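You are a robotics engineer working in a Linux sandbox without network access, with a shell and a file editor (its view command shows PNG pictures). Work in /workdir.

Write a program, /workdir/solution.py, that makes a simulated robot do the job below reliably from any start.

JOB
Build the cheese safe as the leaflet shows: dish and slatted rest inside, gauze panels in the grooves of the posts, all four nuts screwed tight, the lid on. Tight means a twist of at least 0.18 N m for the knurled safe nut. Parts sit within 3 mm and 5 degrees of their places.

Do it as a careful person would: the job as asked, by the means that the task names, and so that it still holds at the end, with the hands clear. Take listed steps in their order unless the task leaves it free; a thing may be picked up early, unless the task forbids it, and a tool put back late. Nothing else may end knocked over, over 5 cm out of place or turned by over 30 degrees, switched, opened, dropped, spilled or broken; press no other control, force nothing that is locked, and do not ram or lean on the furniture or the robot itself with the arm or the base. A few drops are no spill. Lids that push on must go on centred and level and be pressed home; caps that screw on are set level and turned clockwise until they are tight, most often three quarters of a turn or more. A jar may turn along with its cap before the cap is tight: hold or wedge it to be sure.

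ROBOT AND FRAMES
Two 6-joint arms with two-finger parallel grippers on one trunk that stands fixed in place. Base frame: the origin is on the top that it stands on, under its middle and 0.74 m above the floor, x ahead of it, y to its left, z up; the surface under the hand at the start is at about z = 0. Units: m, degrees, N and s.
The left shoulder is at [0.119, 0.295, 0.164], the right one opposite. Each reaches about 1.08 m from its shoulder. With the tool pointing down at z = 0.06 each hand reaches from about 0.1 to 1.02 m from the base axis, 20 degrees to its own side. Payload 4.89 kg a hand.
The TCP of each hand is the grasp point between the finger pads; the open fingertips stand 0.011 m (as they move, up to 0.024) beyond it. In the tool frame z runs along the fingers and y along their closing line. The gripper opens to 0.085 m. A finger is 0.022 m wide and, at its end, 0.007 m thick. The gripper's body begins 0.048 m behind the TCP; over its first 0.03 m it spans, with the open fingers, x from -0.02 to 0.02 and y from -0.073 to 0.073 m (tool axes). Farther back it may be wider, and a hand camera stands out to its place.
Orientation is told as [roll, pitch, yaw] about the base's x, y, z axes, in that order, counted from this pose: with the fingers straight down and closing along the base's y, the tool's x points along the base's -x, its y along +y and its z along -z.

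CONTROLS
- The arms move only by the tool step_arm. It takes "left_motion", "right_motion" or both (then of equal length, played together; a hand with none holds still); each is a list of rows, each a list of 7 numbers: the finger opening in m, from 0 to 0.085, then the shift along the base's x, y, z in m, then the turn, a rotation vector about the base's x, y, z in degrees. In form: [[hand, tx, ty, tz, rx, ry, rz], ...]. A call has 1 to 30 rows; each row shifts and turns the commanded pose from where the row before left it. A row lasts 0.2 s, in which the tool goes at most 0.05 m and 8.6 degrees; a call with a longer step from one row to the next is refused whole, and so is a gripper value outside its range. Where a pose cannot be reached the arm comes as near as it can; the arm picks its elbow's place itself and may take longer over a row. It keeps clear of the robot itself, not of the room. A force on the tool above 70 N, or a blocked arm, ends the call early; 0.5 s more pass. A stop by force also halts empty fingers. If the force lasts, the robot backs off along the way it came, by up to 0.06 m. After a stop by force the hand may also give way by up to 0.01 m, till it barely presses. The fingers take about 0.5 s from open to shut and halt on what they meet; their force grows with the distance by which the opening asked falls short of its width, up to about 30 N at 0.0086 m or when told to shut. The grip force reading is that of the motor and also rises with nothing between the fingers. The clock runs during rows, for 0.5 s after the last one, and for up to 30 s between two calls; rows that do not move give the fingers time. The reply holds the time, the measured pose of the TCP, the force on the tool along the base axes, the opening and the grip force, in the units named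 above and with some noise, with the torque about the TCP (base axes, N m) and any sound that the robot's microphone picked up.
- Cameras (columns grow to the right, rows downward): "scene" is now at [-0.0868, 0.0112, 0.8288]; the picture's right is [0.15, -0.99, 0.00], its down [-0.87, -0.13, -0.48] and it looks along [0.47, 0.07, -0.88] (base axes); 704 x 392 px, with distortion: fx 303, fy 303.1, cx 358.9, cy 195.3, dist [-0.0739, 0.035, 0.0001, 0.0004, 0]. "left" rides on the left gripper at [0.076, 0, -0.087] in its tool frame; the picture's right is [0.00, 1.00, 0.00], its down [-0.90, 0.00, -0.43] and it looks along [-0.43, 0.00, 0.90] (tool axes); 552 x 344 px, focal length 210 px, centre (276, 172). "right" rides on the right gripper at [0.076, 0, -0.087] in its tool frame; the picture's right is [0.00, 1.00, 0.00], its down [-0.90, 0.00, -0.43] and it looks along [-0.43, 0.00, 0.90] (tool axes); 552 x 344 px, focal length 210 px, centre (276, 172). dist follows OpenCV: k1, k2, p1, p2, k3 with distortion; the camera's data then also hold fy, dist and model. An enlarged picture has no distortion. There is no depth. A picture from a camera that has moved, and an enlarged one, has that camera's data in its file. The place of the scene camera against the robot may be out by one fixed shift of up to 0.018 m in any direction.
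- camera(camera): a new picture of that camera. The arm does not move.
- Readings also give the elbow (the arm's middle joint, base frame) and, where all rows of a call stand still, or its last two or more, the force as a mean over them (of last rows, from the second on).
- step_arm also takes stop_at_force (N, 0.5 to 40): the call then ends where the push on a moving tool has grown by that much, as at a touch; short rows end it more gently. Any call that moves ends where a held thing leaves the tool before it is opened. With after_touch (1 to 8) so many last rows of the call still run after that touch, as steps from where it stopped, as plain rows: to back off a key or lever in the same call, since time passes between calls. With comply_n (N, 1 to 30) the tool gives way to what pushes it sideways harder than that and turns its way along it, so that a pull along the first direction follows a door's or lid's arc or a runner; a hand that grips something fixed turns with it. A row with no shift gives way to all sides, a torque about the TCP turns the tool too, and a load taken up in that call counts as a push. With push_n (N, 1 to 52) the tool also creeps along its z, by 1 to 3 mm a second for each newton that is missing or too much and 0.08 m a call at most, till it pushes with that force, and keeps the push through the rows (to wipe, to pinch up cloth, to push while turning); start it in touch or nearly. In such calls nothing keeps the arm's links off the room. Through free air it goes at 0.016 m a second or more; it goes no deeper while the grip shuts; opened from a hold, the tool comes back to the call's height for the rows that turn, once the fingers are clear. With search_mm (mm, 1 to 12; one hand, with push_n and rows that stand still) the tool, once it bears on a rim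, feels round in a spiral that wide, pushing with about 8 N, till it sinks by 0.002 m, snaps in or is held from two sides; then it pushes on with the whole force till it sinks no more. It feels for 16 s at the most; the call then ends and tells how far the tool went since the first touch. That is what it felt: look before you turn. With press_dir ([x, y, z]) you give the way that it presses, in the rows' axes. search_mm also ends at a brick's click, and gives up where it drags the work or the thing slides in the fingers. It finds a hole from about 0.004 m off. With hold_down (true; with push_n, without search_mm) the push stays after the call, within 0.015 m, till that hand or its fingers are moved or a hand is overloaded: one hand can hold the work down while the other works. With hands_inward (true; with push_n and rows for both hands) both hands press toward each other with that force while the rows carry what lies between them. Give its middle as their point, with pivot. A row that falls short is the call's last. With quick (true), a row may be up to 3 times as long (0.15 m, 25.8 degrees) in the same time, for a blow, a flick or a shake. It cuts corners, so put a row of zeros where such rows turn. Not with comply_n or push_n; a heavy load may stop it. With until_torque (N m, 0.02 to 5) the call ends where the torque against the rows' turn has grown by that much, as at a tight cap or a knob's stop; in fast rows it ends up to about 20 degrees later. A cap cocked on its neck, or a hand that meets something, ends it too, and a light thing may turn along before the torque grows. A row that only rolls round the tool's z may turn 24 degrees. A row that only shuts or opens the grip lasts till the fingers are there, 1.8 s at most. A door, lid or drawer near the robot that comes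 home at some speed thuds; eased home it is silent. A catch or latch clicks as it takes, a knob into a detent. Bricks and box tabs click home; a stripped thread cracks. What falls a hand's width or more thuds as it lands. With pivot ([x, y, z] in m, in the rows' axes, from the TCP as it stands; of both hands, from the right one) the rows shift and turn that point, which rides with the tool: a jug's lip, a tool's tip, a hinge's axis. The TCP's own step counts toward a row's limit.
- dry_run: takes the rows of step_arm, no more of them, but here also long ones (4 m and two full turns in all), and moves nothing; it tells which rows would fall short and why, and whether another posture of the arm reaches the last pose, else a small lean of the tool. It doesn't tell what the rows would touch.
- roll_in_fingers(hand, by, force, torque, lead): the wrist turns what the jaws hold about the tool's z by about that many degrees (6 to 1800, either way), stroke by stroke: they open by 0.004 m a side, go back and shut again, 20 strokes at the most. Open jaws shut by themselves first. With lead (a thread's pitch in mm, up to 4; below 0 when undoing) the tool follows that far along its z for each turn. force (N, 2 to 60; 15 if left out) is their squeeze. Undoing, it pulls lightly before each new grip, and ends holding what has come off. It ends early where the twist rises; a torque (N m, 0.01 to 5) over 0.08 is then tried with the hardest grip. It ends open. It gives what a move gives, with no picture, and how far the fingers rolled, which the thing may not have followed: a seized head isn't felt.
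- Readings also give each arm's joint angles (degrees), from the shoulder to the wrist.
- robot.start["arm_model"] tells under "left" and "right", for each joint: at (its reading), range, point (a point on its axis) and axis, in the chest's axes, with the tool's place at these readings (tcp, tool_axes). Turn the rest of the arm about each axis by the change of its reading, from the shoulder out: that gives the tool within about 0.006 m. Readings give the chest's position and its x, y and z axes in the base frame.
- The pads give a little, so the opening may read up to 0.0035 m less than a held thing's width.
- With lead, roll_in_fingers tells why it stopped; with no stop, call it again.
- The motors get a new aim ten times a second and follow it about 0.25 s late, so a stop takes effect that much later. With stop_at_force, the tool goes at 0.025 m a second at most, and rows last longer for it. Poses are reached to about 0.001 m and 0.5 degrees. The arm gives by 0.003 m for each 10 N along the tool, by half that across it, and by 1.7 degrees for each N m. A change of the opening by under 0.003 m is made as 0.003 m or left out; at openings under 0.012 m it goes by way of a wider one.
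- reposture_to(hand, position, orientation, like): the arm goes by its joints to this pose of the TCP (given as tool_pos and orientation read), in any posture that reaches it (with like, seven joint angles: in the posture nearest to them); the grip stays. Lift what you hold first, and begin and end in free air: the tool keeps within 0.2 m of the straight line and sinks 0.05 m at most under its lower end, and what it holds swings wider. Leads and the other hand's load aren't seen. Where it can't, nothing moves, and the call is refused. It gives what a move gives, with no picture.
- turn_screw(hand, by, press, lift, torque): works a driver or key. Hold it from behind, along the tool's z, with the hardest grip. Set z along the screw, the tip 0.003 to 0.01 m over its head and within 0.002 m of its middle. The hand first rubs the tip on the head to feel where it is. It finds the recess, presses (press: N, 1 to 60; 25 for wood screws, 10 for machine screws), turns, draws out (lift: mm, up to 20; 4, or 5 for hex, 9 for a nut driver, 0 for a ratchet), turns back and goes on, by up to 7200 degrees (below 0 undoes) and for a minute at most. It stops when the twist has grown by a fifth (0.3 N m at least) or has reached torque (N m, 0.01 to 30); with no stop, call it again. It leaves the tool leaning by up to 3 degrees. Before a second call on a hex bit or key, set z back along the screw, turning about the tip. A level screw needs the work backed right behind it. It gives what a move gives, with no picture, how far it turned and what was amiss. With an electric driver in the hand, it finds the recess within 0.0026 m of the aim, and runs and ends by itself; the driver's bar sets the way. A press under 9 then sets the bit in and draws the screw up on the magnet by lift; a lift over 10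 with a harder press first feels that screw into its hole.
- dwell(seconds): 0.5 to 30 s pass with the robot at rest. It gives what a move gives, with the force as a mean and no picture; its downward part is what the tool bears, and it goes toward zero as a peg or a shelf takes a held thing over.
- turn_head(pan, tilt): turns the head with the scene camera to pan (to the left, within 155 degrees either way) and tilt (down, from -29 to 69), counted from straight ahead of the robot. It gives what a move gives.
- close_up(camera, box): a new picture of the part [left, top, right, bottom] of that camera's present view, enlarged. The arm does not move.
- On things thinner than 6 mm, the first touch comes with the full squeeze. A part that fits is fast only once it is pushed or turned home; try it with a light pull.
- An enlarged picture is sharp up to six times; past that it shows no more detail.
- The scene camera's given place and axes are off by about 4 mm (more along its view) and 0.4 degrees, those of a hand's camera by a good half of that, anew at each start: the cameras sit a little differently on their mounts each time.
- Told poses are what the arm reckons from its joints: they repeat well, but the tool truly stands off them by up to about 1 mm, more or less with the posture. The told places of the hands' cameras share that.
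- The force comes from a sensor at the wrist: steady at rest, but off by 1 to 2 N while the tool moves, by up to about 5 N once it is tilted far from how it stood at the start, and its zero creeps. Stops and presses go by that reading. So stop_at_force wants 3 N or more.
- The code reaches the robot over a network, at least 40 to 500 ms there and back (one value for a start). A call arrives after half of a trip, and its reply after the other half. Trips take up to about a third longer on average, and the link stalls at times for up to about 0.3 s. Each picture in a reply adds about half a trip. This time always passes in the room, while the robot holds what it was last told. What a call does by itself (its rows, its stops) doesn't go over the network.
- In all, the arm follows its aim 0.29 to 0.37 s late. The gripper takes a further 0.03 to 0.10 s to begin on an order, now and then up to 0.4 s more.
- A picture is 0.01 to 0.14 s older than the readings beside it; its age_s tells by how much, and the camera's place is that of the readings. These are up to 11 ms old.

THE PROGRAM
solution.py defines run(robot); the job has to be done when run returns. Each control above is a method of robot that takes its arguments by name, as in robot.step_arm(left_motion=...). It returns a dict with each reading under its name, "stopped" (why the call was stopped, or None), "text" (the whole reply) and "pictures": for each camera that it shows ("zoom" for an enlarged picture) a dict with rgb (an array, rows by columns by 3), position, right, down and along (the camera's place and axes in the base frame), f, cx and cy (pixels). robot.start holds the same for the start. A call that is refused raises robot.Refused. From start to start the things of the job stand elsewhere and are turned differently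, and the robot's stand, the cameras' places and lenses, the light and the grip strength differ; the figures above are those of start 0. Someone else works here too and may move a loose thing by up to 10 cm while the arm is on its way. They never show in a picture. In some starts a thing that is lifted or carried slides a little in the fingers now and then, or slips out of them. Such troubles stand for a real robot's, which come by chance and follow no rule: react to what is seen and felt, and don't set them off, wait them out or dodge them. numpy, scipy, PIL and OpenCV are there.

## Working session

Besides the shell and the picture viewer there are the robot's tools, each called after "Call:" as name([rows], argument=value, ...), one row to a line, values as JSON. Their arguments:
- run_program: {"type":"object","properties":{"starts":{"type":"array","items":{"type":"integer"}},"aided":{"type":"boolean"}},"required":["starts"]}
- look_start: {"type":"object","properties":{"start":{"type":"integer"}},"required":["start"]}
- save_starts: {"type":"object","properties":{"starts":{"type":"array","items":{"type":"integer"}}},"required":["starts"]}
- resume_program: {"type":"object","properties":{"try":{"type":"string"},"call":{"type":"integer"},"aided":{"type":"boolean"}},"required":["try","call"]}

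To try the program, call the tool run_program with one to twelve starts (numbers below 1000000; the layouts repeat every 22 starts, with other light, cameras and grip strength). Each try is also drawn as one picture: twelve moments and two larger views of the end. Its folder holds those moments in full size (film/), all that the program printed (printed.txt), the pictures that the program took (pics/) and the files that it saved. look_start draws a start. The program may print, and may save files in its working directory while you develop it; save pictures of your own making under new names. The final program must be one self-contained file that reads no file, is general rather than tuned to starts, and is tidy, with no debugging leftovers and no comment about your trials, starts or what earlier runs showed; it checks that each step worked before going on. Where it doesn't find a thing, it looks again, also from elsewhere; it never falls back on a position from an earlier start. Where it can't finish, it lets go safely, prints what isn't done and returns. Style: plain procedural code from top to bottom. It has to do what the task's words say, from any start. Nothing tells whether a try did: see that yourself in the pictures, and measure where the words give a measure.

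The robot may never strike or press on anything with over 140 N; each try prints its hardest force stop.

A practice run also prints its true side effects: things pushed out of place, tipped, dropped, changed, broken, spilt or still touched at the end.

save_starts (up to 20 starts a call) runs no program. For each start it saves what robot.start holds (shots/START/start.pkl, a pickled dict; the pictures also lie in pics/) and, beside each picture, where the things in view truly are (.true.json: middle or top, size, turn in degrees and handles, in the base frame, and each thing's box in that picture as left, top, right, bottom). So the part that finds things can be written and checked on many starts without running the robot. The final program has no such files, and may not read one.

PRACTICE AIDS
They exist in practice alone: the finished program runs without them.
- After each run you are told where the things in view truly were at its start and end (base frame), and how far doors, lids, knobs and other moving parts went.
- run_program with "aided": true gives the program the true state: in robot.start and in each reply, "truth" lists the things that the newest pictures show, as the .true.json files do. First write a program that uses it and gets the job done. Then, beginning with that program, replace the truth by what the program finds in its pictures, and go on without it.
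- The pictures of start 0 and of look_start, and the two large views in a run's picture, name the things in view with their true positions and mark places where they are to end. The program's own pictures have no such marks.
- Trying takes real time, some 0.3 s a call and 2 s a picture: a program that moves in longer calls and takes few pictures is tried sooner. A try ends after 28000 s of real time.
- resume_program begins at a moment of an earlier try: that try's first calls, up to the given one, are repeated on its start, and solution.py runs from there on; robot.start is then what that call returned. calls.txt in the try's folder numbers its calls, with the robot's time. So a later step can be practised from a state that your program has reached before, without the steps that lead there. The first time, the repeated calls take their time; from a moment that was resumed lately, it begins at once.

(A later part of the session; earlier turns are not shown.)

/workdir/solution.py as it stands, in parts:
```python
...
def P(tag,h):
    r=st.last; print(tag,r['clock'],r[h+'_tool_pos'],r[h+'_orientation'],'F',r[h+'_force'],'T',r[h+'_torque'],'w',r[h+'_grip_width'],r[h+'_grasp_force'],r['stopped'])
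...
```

View /workdir/v/a.png

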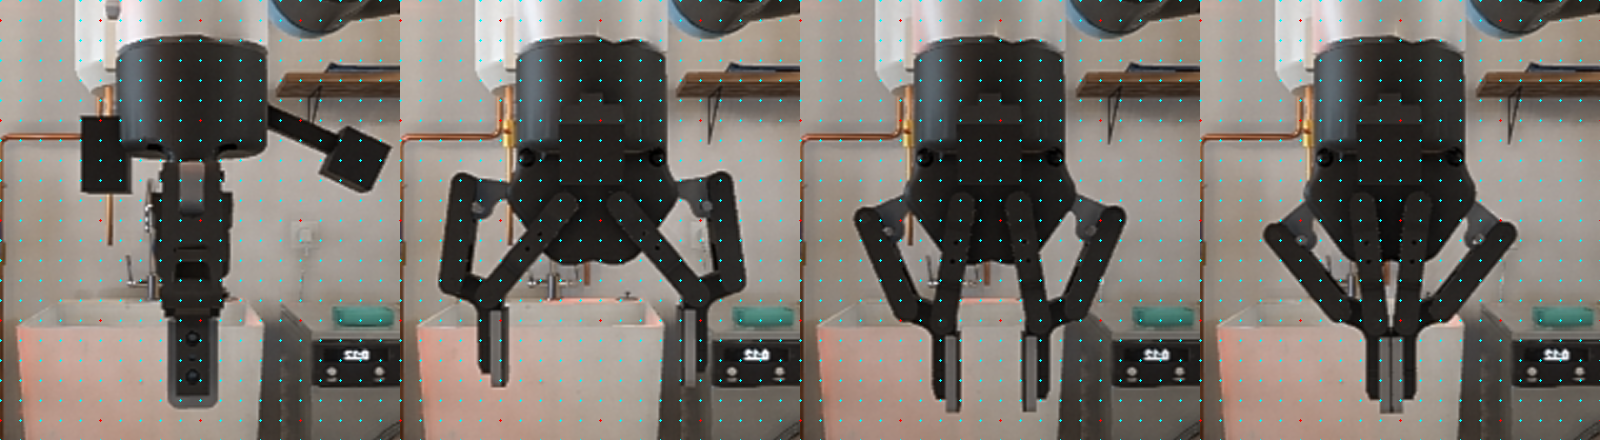

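```bash
mkdir -p /workdir/src; cd /workdir; cat > src/a_head.py <<'E'
"""Builds the cheese safe: dish, rest, posts, panels, top frame, nuts and lid, in the leaflet's order.

Every part is found and measured with the hand cameras by fitting its known edges to the pictures.
Poses are 4 x 4 matrices in the base frame; lengths are in metres and angles in degrees.
"""
import cv2
import numpy as np
from scipy.spatial.transform import Rotation

HANDS = ("left", "right")
OTHER = {"left": "right", "right": "left"}
SIDE = {"left": 1.0, "right": -1.0}
X, Y, Z = np.eye(3)
DOWN = np.diag([-1.0, 1.0, -1.0])
OPEN = 0.085

# The state of the job: the robot, its last readings, and the things as they were last seen.
now = {}
things = {}


class Trouble(Exception):
    """A step could not be done."""


# ---------------------------------------------------------------- poses

def unit(v):
    v = np.asarray(v, float)
    return v / np.maximum(np.linalg.norm(v, axis=-1, keepdims=True), 1e-12)


def turn(vector):
    return Rotation.from_rotvec(np.asarray(vector, float), degrees=True).as_matrix()


def turn_vector(R):
    return Rotation.from_matrix(R).as_rotvec(degrees=True)


def pose(position=(0, 0, 0), R=None, yaw=0.0):
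    T = np.eye(4)
    T[:3, :3] = turn(yaw * Z) if R is None else R
    T[:3, 3] = position
    return T


def inverse(T):
    return pose(-T[:3, :3].T @ T[:3, 3], T[:3, :3].T)


def apply(T, points):
    return np.asarray(points, float) @ T[:3, :3].T + T[:3, 3]


def shifted(T, by):
    return pose(T[:3, 3] + by, T[:3, :3])


def raised(T, by):
    return shifted(T, by * Z)


def wrap(angle, period=360.0):
    return (angle + period / 2) % period - period / 2


def yaw_of(T):
    return np.degrees(np.arctan2(T[1, 0], T[0, 0]))


def tilt_of(T):
    return np.degrees(np.arccos(np.clip(T[2, 2], -1, 1)))


def swing(a, b):
    """The shortest turn that takes the direction a to b."""
    axis = np.cross(a, b)
    if np.linalg.norm(axis) < 1e-9:
        axis = np.cross(a, Y if abs(a[1]) < 0.9 else X)
    return turn(unit(axis) * np.degrees(np.arctan2(np.linalg.norm(np.cross(a, b)), np.dot(a, b))))


def pointing(yaw, lean=0.0):
    """Tool axes for fingers down; a positive lean moves the wrist away from the camera's side."""
    return turn(yaw * Z) @ turn(lean * Y) @ DOWN


def apart(A, B):
    """The distance and the angle between two poses."""
    return np.linalg.norm(A[:3, 3] - B[:3, 3]), np.linalg.norm(turn_vector(A[:3, :3] @ B[:3, :3].T))


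E
cat > src/b_shapes.py <<'E'
# ---------------------------------------------------------------- the parts of the kit
# A part's origin is the middle of its underside. Its solids are boxes and upright cylinders; its
# edges are what the cameras fit: straight lines, level rings, and the outlines of round barrels.

BASE_TOP, SEAT, ROD_TOP = 0.020, 0.014, 0.159
CORNERS = [(0.095, 0.062), (-0.095, 0.062), (-0.095, -0.062), (0.095, -0.062)]
POST_H, PANEL_H, FRAME_H, NUT_H, DISH_H, REST_H = 0.116, 0.109, 0.012, 0.017, 0.019, 0.044
PANEL_LENGTH = {"long": 0.175, "short": 0.109}
BOARD_TOP = 0.008


def box(x, y, hx, hy, z0, z1):
    return [x, y, (z0 + z1) / 2, hx, hy, (z1 - z0) / 2, 0]


def cylinder(x, y, radius, z0, z1):
    return [x, y, (z0 + z1) / 2, radius, radius, (z1 - z0) / 2, 1]


def outline(points):
    return [(points[i - 1], points[i]) for i in range(len(points))]


def rectangle(x, y, hx, hy, z):
    return outline([(x + a * hx, y + b * hy, z) for a, b in ((1, 1), (-1, 1), (-1, -1), (1, -1))])


def box_edges(x, y, hx, hy, z0, z1):
    uprights = [((x + a * hx, y + b * hy, z0), (x + a * hx, y + b * hy, z1)) for a in (-1, 1) for b in (-1, 1)]
    return rectangle(x, y, hx, hy, z0) + rectangle(x, y, hx, hy, z1) + uprights


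def shape(solids, lines=(), rings=(), barrels=(), spacing=0.003):
    points, tangents = [np.zeros((0, 3))], [np.zeros((0, 3))]
    for a, b in lines:
        a, b = np.array(a), np.array(b)
        length = np.linalg.norm(b - a)
        count = int(np.clip(length / spacing, 3, 24))
        margin = min(0.0015 / length, 0.3)
        points.append(a + np.linspace(margin, 1 - margin, count)[:, None] * (b - a))
        tangents.append(np.tile(unit(b - a), (count, 1)))
    for x, y, radius, z in rings:
        a = np.linspace(0, 2 * np.pi, int(np.clip(2 * np.pi * radius / spacing, 16, 48)), endpoint=False)
        points.append(np.c_[x + radius * np.cos(a), y + radius * np.sin(a), 0 * a + z])
        tangents.append(np.c_[-np.sin(a), np.cos(a), 0 * a])
    return {"solids": np.array(solids, float), "points": np.vstack(points), "tangents": np.vstack(tangents),
            "barrels": list(barrels)}


def base_shape():
    lines = rectangle(0, 0, 0.1148, 0.0818, BASE_TOP - 0.0003)
    for x, y in CORNERS:
        lines += rectangle(x, y, 0.0126, 0.0126, BASE_TOP)
    for x in (-0.068, 0.068):
        lines += rectangle(x, 0, 0.0055, 0.0446, BASE_TOP)
    rods = [cylinder(x, y, 0.003, SEAT, ROD_TOP) for x, y in CORNERS]
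    return shape([box(0, 0, 0.115, 0.082, 0, BASE_TOP)] + rods, lines, [(0, 0, 0.0216, BASE_TOP)],
                 [(x, y, 0.003, 0.10, 0.153) for x, y in CORNERS], spacing=0.004)


def post_shape():
    """The grooves face along +x and +y."""
    w, g, d = 0.0118, 0.0035, 0.007
    plan = [(-w, -w), (w, -w), (w, -g), (d, -g), (d, g), (w, g), (w, w), (g, w), (g, d), (-g, d), (-g, w), (-w, w)]
    lines = outline([(x, y, POST_H - 0.0003) for x, y in plan])
    lines += [(a, b) for a, b in outline([(x, y, 0.0003) for x, y in plan]) if w in np.abs(np.add(a, b) / 2)]
    lines += [((x, y, 0.002), (x, y, POST_H - 0.002)) for x, y in plan if w in (abs(x), abs(y))]
    return shape([box(0, 0, 0.012, 0.012, 0, POST_H)], lines, [(0, 0, 0.0036, POST_H)], spacing=0.0015)


def panel_shape(length):
    h, bar = length / 2, 0.012
    lines = box_edges(0, 0, h - 0.0002, 0.0028, 0.0002, PANEL_H - 0.0002)
    for y in (-0.003, 0.003):
        lines += outline([(h - bar, y, bar), (bar - h, y, bar), (bar - h, y, PANEL_H - bar), (h - bar, y, PANEL_H - bar)])
    return shape([box(0, 0, h, 0.003, 0, PANEL_H)], lines)


def rest_shape():
    solids, lines = [], []
    for y in (-0.036, 0, 0.036):
        solids.append(box(0, y, 0.078, 0.009, 0.036, REST_H))
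        lines += box_edges(0, y, 0.0778, 0.0088, 0.0362, REST_H - 0.0002)
    for x in (-0.068, 0.068):
        solids.append(box(x, 0, 0.005, 0.044, 0, 0.036))
        lines += box_edges(x, 0, 0.0048, 0.0438, 0.0002, 0.0358)
    return shape(solids, lines)


def frame_shape():
    solids = [box(0, y, 0.113, 0.0175, 0, FRAME_H) for y in (-0.0625, 0.0625)]
    solids += [box(x, 0, 0.019, 0.045, 0, FRAME_H) for x in (-0.094, 0.094)]
    lines = box_edges(0, 0, 0.1128, 0.0798, 0.0002, FRAME_H - 0.0002) + box_edges(0, 0, 0.075, 0.045, 0, FRAME_H)
    return shape(solids, lines, [(x, y, 0.0037, FRAME_H) for x, y in CORNERS], spacing=0.004)


SHAPES = {
    "base": base_shape(),
    "post": post_shape(),
    "long": panel_shape(PANEL_LENGTH["long"]),
    "short": panel_shape(PANEL_LENGTH["short"]),
    "rest": rest_shape(),
    "frame": frame_shape(),
    "dish": shape([cylinder(0, 0, 0.021, 0, DISH_H)], rings=[(0, 0, 0.0208, DISH_H), (0, 0, 0.0183, DISH_H), (0, 0, 0.0205, 0.001)],
                  barrels=[(0, 0, 0.021, 0.003, 0.016)], spacing=0.002),
    "nut": shape([cylinder(0, 0, 0.0132, 0.006, NUT_H), cylinder(0, 0, 0.009, 0, 0.006)],
                 rings=[(0, 0, 0.0129, 0.0167), (0, 0, 0.0130, 0.0063), (0, 0, 0.009, 0), (0, 0, 0.0042, NUT_H), (0, 0, 0.0042, 0)],
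                 barrels=[(0, 0, 0.0132, 0.007, 0.016), (0, 0, 0.009, 0.001, 0.005)], spacing=0.0015),
    "lid": shape([box(0, 0, 0.081, 0.051, 0.006, 0.012), cylinder(0, 0, 0.012, 0.012, 0.044)],
                 box_edges(0, 0, 0.0808, 0.0508, 0.0062, 0.0118), spacing=0.004),
    "board": shape([box(0, 0, 0.135, 0.14, 0, BOARD_TOP)], rectangle(0, 0, 0.135, 0.14, BOARD_TOP)),
    "leaflet": shape([box(0, 0.025 * k, 0.22, 0.0125, 0, 0.036 * (k + 1)) for k in range(8)]),
    "mast": shape([cylinder(0, 0, 0.075, 0, 0.9)]),
}


def note(name, kind, T):
    things[name] = {"kind": kind, "pose": T}


E
cat > src/c_arm.py <<'E'
# ---------------------------------------------------------------- the arms' shape and clearance

WRIST, OFFSET, UPPER, FORE, SHOULDER_Z = 0.2423, 0.134, 0.425, 0.392, 0.164
ROLL_LIMIT = 171.0


def tip_reach(width):
    """How far the fingertips stand beyond the TCP at this opening."""
    return 0.0244 - 0.0572 * (1 - np.sqrt(1 - (width / 0.1144 - 0.087) ** 2))


def posture(hand, T):
    """Where the arm's joints stand for this tool pose, or None when it is out of reach."""
    side, foot = SIDE[hand], now["foot"][hand]
    wrist = T[:3, 3] - WRIST * T[:3, 2]
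    span = np.hypot(*(wrist - foot)[:2])
    if span < OFFSET + 0.012:
        return None
    pan = np.arctan2(wrist[1] - foot[1], wrist[0] - foot[0]) + side * np.arcsin(OFFSET / span)
    out, across = np.array([np.cos(pan), np.sin(pan), 0]), np.array([-np.sin(pan), np.cos(pan), 0])
    link = np.cross(T[:3, 2], across)
    if np.linalg.norm(link) < 0.3:
        return None
    link = unit(link)
    heel = wrist - 0.1 * link
    r, h = (heel - foot) @ out, heel[2] - SHOULDER_Z
    reach = np.hypot(r, h)
    if not 0.15 < reach < 0.80:
        return None
    lift = np.arctan2(h, r) + np.arccos((UPPER ** 2 + reach ** 2 - FORE ** 2) / (2 * UPPER * reach))
    if not -15 < np.degrees(lift) < 170:
        return None
    shoulder = foot + SHOULDER_Z * Z
    return {"pan": np.degrees(pan), "inward": -side * across, "shoulder": shoulder, "wrist": wrist, "heel": heel,
            "elbow": shoulder + UPPER * (np.cos(lift) * out + np.sin(lift) * Z),
            "roll": np.degrees(np.arctan2(-link @ T[:3, 1], -link @ T[:3, 0]))}


def beads(a, b, radius, count):
    """Spheres in a row, each as x, y, z and radius."""
    return np.c_[np.linspace(a, b, count), np.full(count, radius)]


def hand_spheres(width):
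    tip, w = tip_reach(width), width / 2
    spheres = [beads((0, 0, -0.24), (0, 0, -0.12), 0.041, 6), beads((0, -0.02, -0.085), (0, 0.02, -0.085), 0.026, 3),
               beads((0, -0.008, -0.066), (0, 0.008, -0.066), 0.02, 2), beads((-0.045, 0, -0.103), (0.08, 0, -0.1), 0.021, 6)]
    for s in (-1, 1):
        for x in (-0.0075, 0, 0.0075):
            spheres.append(beads((x, s * (w + 0.0035), tip - 0.0035), (x, s * (w + 0.0035), tip - 0.009), 0.0037, 2))
        for x in (-0.005, 0.005):
            spheres.append(beads((x, s * (w + 0.0063), tip - 0.012), (x, s * (w + 0.0063), tip - 0.04), 0.0068, 5))
            spheres.append(beads((x, s * (w + 0.018), tip - 0.052), (x, s * (0.054 + 0.1 * w), -0.058 - 0.5 * w), 0.013, 4))
    return np.vstack(spheres)


def moved(T, spheres):
    return np.c_[apply(T, spheres[:, :3]), spheres[:, 3]]


def arm_spheres(p):
    """The shoulder with the upper arm, and the rest of the arm up to the wrist."""
    s, e, n = p["shoulder"], p["elbow"], p["inward"]
    upper = [beads(s, s + 0.155 * n, 0.062, 7), beads(s + 0.138 * n, e + 0.138 * n, 0.052, 12),
             beads(s - 0.12 * Z, s - 0.04 * Z, 0.072, 3)]
    lower = [beads(e + 0.15 * n, e, 0.062, 4), beads(e, p["heel"] - 0.127 * n, 0.043, 12),
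             beads(p["heel"] - 0.15 * n, p["heel"], 0.044, 5), beads(p["heel"], p["wrist"], 0.046, 4)]
    return np.vstack(upper), np.vstack(lower)


def part_spheres(kind):
    """Spheres that fill a part's solids."""
    spheres = []
    for solid in SHAPES[kind]["solids"]:
        radius = min(solid[3:6].min(), 0.012)
        half = solid[3:6] - radius
        axes = [np.linspace(-h, h, int(np.ceil(2 * h / 0.016)) + 1) for h in half]
        grid = np.stack(np.meshgrid(*axes), -1).reshape(-1, 3)
        if solid[6]:
            grid = grid[np.hypot(grid[:, 0], grid[:, 1]) < half[0] + 1e-6]
        spheres.append(np.c_[grid + solid[:3], np.full(len(grid), radius)])
    return np.vstack(spheres)


def sphere_gap(a, b):
    return (np.linalg.norm(a[:, None, :3] - b[None, :, :3], axis=2) - a[:, 3:] - b[:, 3]).min()


def solids_of(names):
    """The solids of these things: their axes, middles, half sizes, and which of them are round."""
    axes, rows = [np.zeros((0, 3, 3))], [np.zeros((0, 7))]
    for name in names:
        T, solids = things[name]["pose"], SHAPES[things[name]["kind"]]["solids"]
        axes.append(np.tile(T[:3, :3], (len(solids), 1, 1)))
        rows.append(np.c_[apply(T, solids[:, :3]), solids[:, 3:]])
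    rows = np.vstack(rows)
    return np.vstack(axes), rows[:, :3], rows[:, 3:6], rows[:, 6] > 0


def solid_gap(spheres, solids):
    axes, middle, half, is_round = solids
    if not len(middle):
        return 1.0
    local = np.abs((spheres[None, :, :3] - middle[:, None]) @ axes)
    local[is_round, :, 0] = np.hypot(local[is_round, :, 0], local[is_round, :, 1])
    local[is_round, :, 1] = -1
    out = local - half[:, None]
    return (np.linalg.norm(np.maximum(out, 0), axis=2) + np.minimum(out.max(2), 0) - spheres[:, 3]).min()


def clearance(hand, poses, width=None, ignore=(), load=True):
    """The least gap between the arm, with what it holds, and everything else, over these poses."""
    held = now["held"][hand]
    solids = solids_of([n for n in things if n not in ignore and n not in [h and h["name"] for h in now["held"].values()]])
    mine = hand_spheres(now["width"][hand] if width is None else width)
    cargo = moved(held["pose"], part_spheres(things[held["name"]]["kind"])) if held and load else np.zeros((0, 4))
    other = OTHER[hand]
    others = moved(tool(other), hand_spheres(OPEN))
    if posture(other, tool(other)):
        others = np.vstack([others, *arm_spheres(posture(other, tool(other)))])
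    least = 1.0
    for T in poses:
        p = posture(hand, T)
        if p is None or abs(p["roll"]) > ROLL_LIMIT:
            return -1.0
        upper, lower = arm_spheres(p)
        end = moved(T, np.vstack([mine, cargo]))
        everything = np.vstack([upper[:-3], lower, end])
        least = min(least, solid_gap(everything, solids), sphere_gap(end, upper) - 0.005,
                    sphere_gap(everything, others) - 0.02)
        if least < -0.005:
            break
    return least


# ---------------------------------------------------------------- moving

def take_in(reply):
    if "left_tool_pos" in reply:
        now["reply"] = reply
    return reply


def tool(hand):
    reply = now["reply"]
    R = Rotation.from_euler("xyz", reply[hand + "_orientation"], degrees=True).as_matrix()
    return pose(reply[hand + "_tool_pos"], R @ DOWN)


def opening(hand):
    return now["reply"][hand + "_grip_width"]


def force(hand):
    return np.array(now["reply"][hand + "_force"])


def send(hand, poses, still=2, **options):
    """Plays the poses as rows, from where the tool stands. Returns False when the call was stopped."""
    rows, last = [], tool(hand)
    for T in poses:
        rows.append([now["grip"][hand], *(T[:3, 3] - last[:3, 3]), *turn_vector(T[:3, :3] @ last[:3, :3].T)])
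        last = T
    rows += [[now["grip"][hand], 0, 0, 0, 0, 0, 0]] * still
    for first in range(0, len(rows), 30):
        motion = [[float(v) for v in row] for row in rows[first:first + 30]]
        if take_in(now["robot"].step_arm(**{hand + "_motion": motion}, **options))["stopped"]:
            return False
    return True


def paced(curve, step, angle, ease=True):
    """Poses along a curve on 0 to 1, at most this far apart, with a soft start and end."""
    marks = np.linspace(0, 1, 13)
    probes = [curve(t) for t in marks]
    cost = [max(d / step, a / angle, 1e-9) for d, a in (apart(A, B) for A, B in zip(probes, probes[1:]))]
    total = np.r_[0, np.cumsum(cost)]
    count = int(np.ceil(total[-1]))
    weights = [0.5] + [1.0] * (count - 1) + [0.5] if ease and total[-1] > 0.5 else [1.0] * count
    return [curve(t) for t in np.interp(np.cumsum(weights) / sum(weights) * total[-1], total, marks)]


def line(A, B, step=0.04, angle=7.5, ease=True):
    spin = turn_vector(B[:3, :3] @ A[:3, :3].T)
    return paced(lambda t: pose(A[:3, 3] + t * (B[:3, 3] - A[:3, 3]), turn(t * spin) @ A[:3, :3]), step, angle, ease)


def arc(hand, A, B):
    """The way from A to B round the arm's foot, turning the hand the way that its last joint allows."""
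    foot, ends = now["foot"][hand], []
    for T in (A, B):
        p = posture(hand, T)
        if p is None:
            return None
        upright = swing(T[:3, 2], -Z) @ T[:3, :3] @ DOWN
        guess = p["pan"] + p["roll"]
        yaw = guess + wrap(yaw_of(upright) - guess)
        x, y, _ = p["wrist"] - foot
        ends.append(np.r_[np.hypot(x, y), np.arctan2(y, x), T[2, 3], yaw, turn_vector(turn(-yaw * Z) @ T[:3, :3] @ DOWN)])

    def curve(t):
        v = ends[0] + t * (ends[1] - ends[0])
        R = turn(v[3] * Z) @ turn(v[4:]) @ DOWN
        place = foot + v[0] * np.array([np.cos(v[1]), np.sin(v[1]), 0]) + WRIST * R[:, 2]
        return pose((place[0], place[1], v[2]), R)
    return paced(curve, 0.045, 8.2)


def route(hand, goal, start=None):
    """The lowest clear way to the goal: up, across and down. None when there is none."""
    start = tool(hand) if start is None else start
    ends = min(clearance(hand, [start]), clearance(hand, [goal]))
    if clearance(hand, [goal]) < 0:
        return None
    need = min(0.015, ends - 0.002)
    low, high = sorted((start[2, 3], goal[2, 3]))
    heights = [(start[2, 3], goal[2, 3])] + [(max(z, start[2, 3]), max(z, goal[2, 3])) for z in np.arange(low + 0.04, 0.5, 0.04)]
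    for za, zb in heights:
        A, B = raised(start, za - start[2, 3]), raised(goal, zb - goal[2, 3])
        across = arc(hand, A, B)
        if across is None:
            continue
        way = (line(start, A) if za > start[2, 3] else []) + across + (line(B, goal) if zb > goal[2, 3] else [])
        halves = [pose((P[:3, 3] + Q[:3, 3]) / 2, Q[:3, :3]) for P, Q in zip([A] + across, across)]
        if clearance(hand, way) >= need and clearance(hand, halves) >= need:
            return way
    return None


def travel(hand, goal):
    way = route(hand, goal)
    if way is None:
        raise Trouble("the %s arm has no clear way" % hand)
    arrived = send(hand, way)
    distance, angle = apart(tool(hand), goal)
    if not arrived or distance > 0.006 or angle > 2.5:
        raise Trouble("the %s arm did not arrive" % hand)


def set_grip(hand, width):
    now["grip"][hand] = float(np.clip(width, 0, OPEN))
    send(hand, [], still=1)
    now["width"][hand] = opening(hand)


def begin(robot):
    things.clear()
    now.clear()
    now.update(robot=robot, reply=robot.start, held=dict.fromkeys(HANDS), grip=dict.fromkeys(HANDS, OPEN),
               width=dict.fromkeys(HANDS, OPEN), mount={hand: np.eye(4) for hand in HANDS})
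    chest = np.array(robot.start["chest position"]) * (1, 1, 0)
    now["foot"] = {hand: chest + robot.start["arm_model"][hand]["point"][0] for hand in HANDS}
    note("mast", "mast", pose(chest - 0.02 * X))


E
cat > build.sh <<'E'
#!/bin/bash
# usage: build.sh [experiment file appended after the sources]
cat src/[a-y]_*.py > core.py
if [ -n "$1" ]; then cat core.py "$@" > solution.py; else cat core.py src/z_run.py > solution.py; fi
python3 -m py_compile solution.py
E
chmod +x build.sh; mkdir -p exp; cat > exp/survey0.py <<'E'
def cam_pose(target, dist, yaw, lean, v=-0.25):
    R=pointing(yaw,lean); ray=unit(np.array([-0.43,0,0.903])+v*np.array([-0.903,0,-0.43]))
    return pose(np.array(target)-R@(np.array([0.076,0,-0.087])+dist*ray),R)
def run(robot):
    import time; t0=time.time()
    begin(robot)
    for h in HANDS:
        T=tool(h); send(h,line(T,raised(T,0.40-T[2,3])),still=0)
    travel('right',pose((0.33,-0.08,0.40),pointing(0,15)))
    for k in range(3):
        print(now['reply']['right_tool_pos'],now['reply']['right_orientation']); take_in(robot.dwell(seconds=0.5))
    robot.camera(camera='right')
    for d in (0.0003,0.0003,-0.0003,-0.0005):
        G=shifted(tool('right'),(d,d,d)); send('right',[G]); print(d,(tool('right')-G)[:3,3].round(4),turn_vector(tool('right')[:3,:3]@G[:3,:3].T).round(2))
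    travel('right',pose((0.36,-0.28,0.33),pointing(0,12)))
    robot.camera(camera='right')
    robot.close_up(camera='right',box=[138,20,414,192])
    T=tool('left'); p=posture('left',T); print('pan',p['pan'],p['roll'],now['reply']['left_joint angles'],p['elbow'],now['reply']['left_elbow'])
    p=posture('right',tool('right'));print('pan',p['pan'],p['roll'],now['reply']['right_joint angles'])
    print('real',time.time()-t0)
E
./build.sh exp/survey0.py
```

```text
(no output)
```

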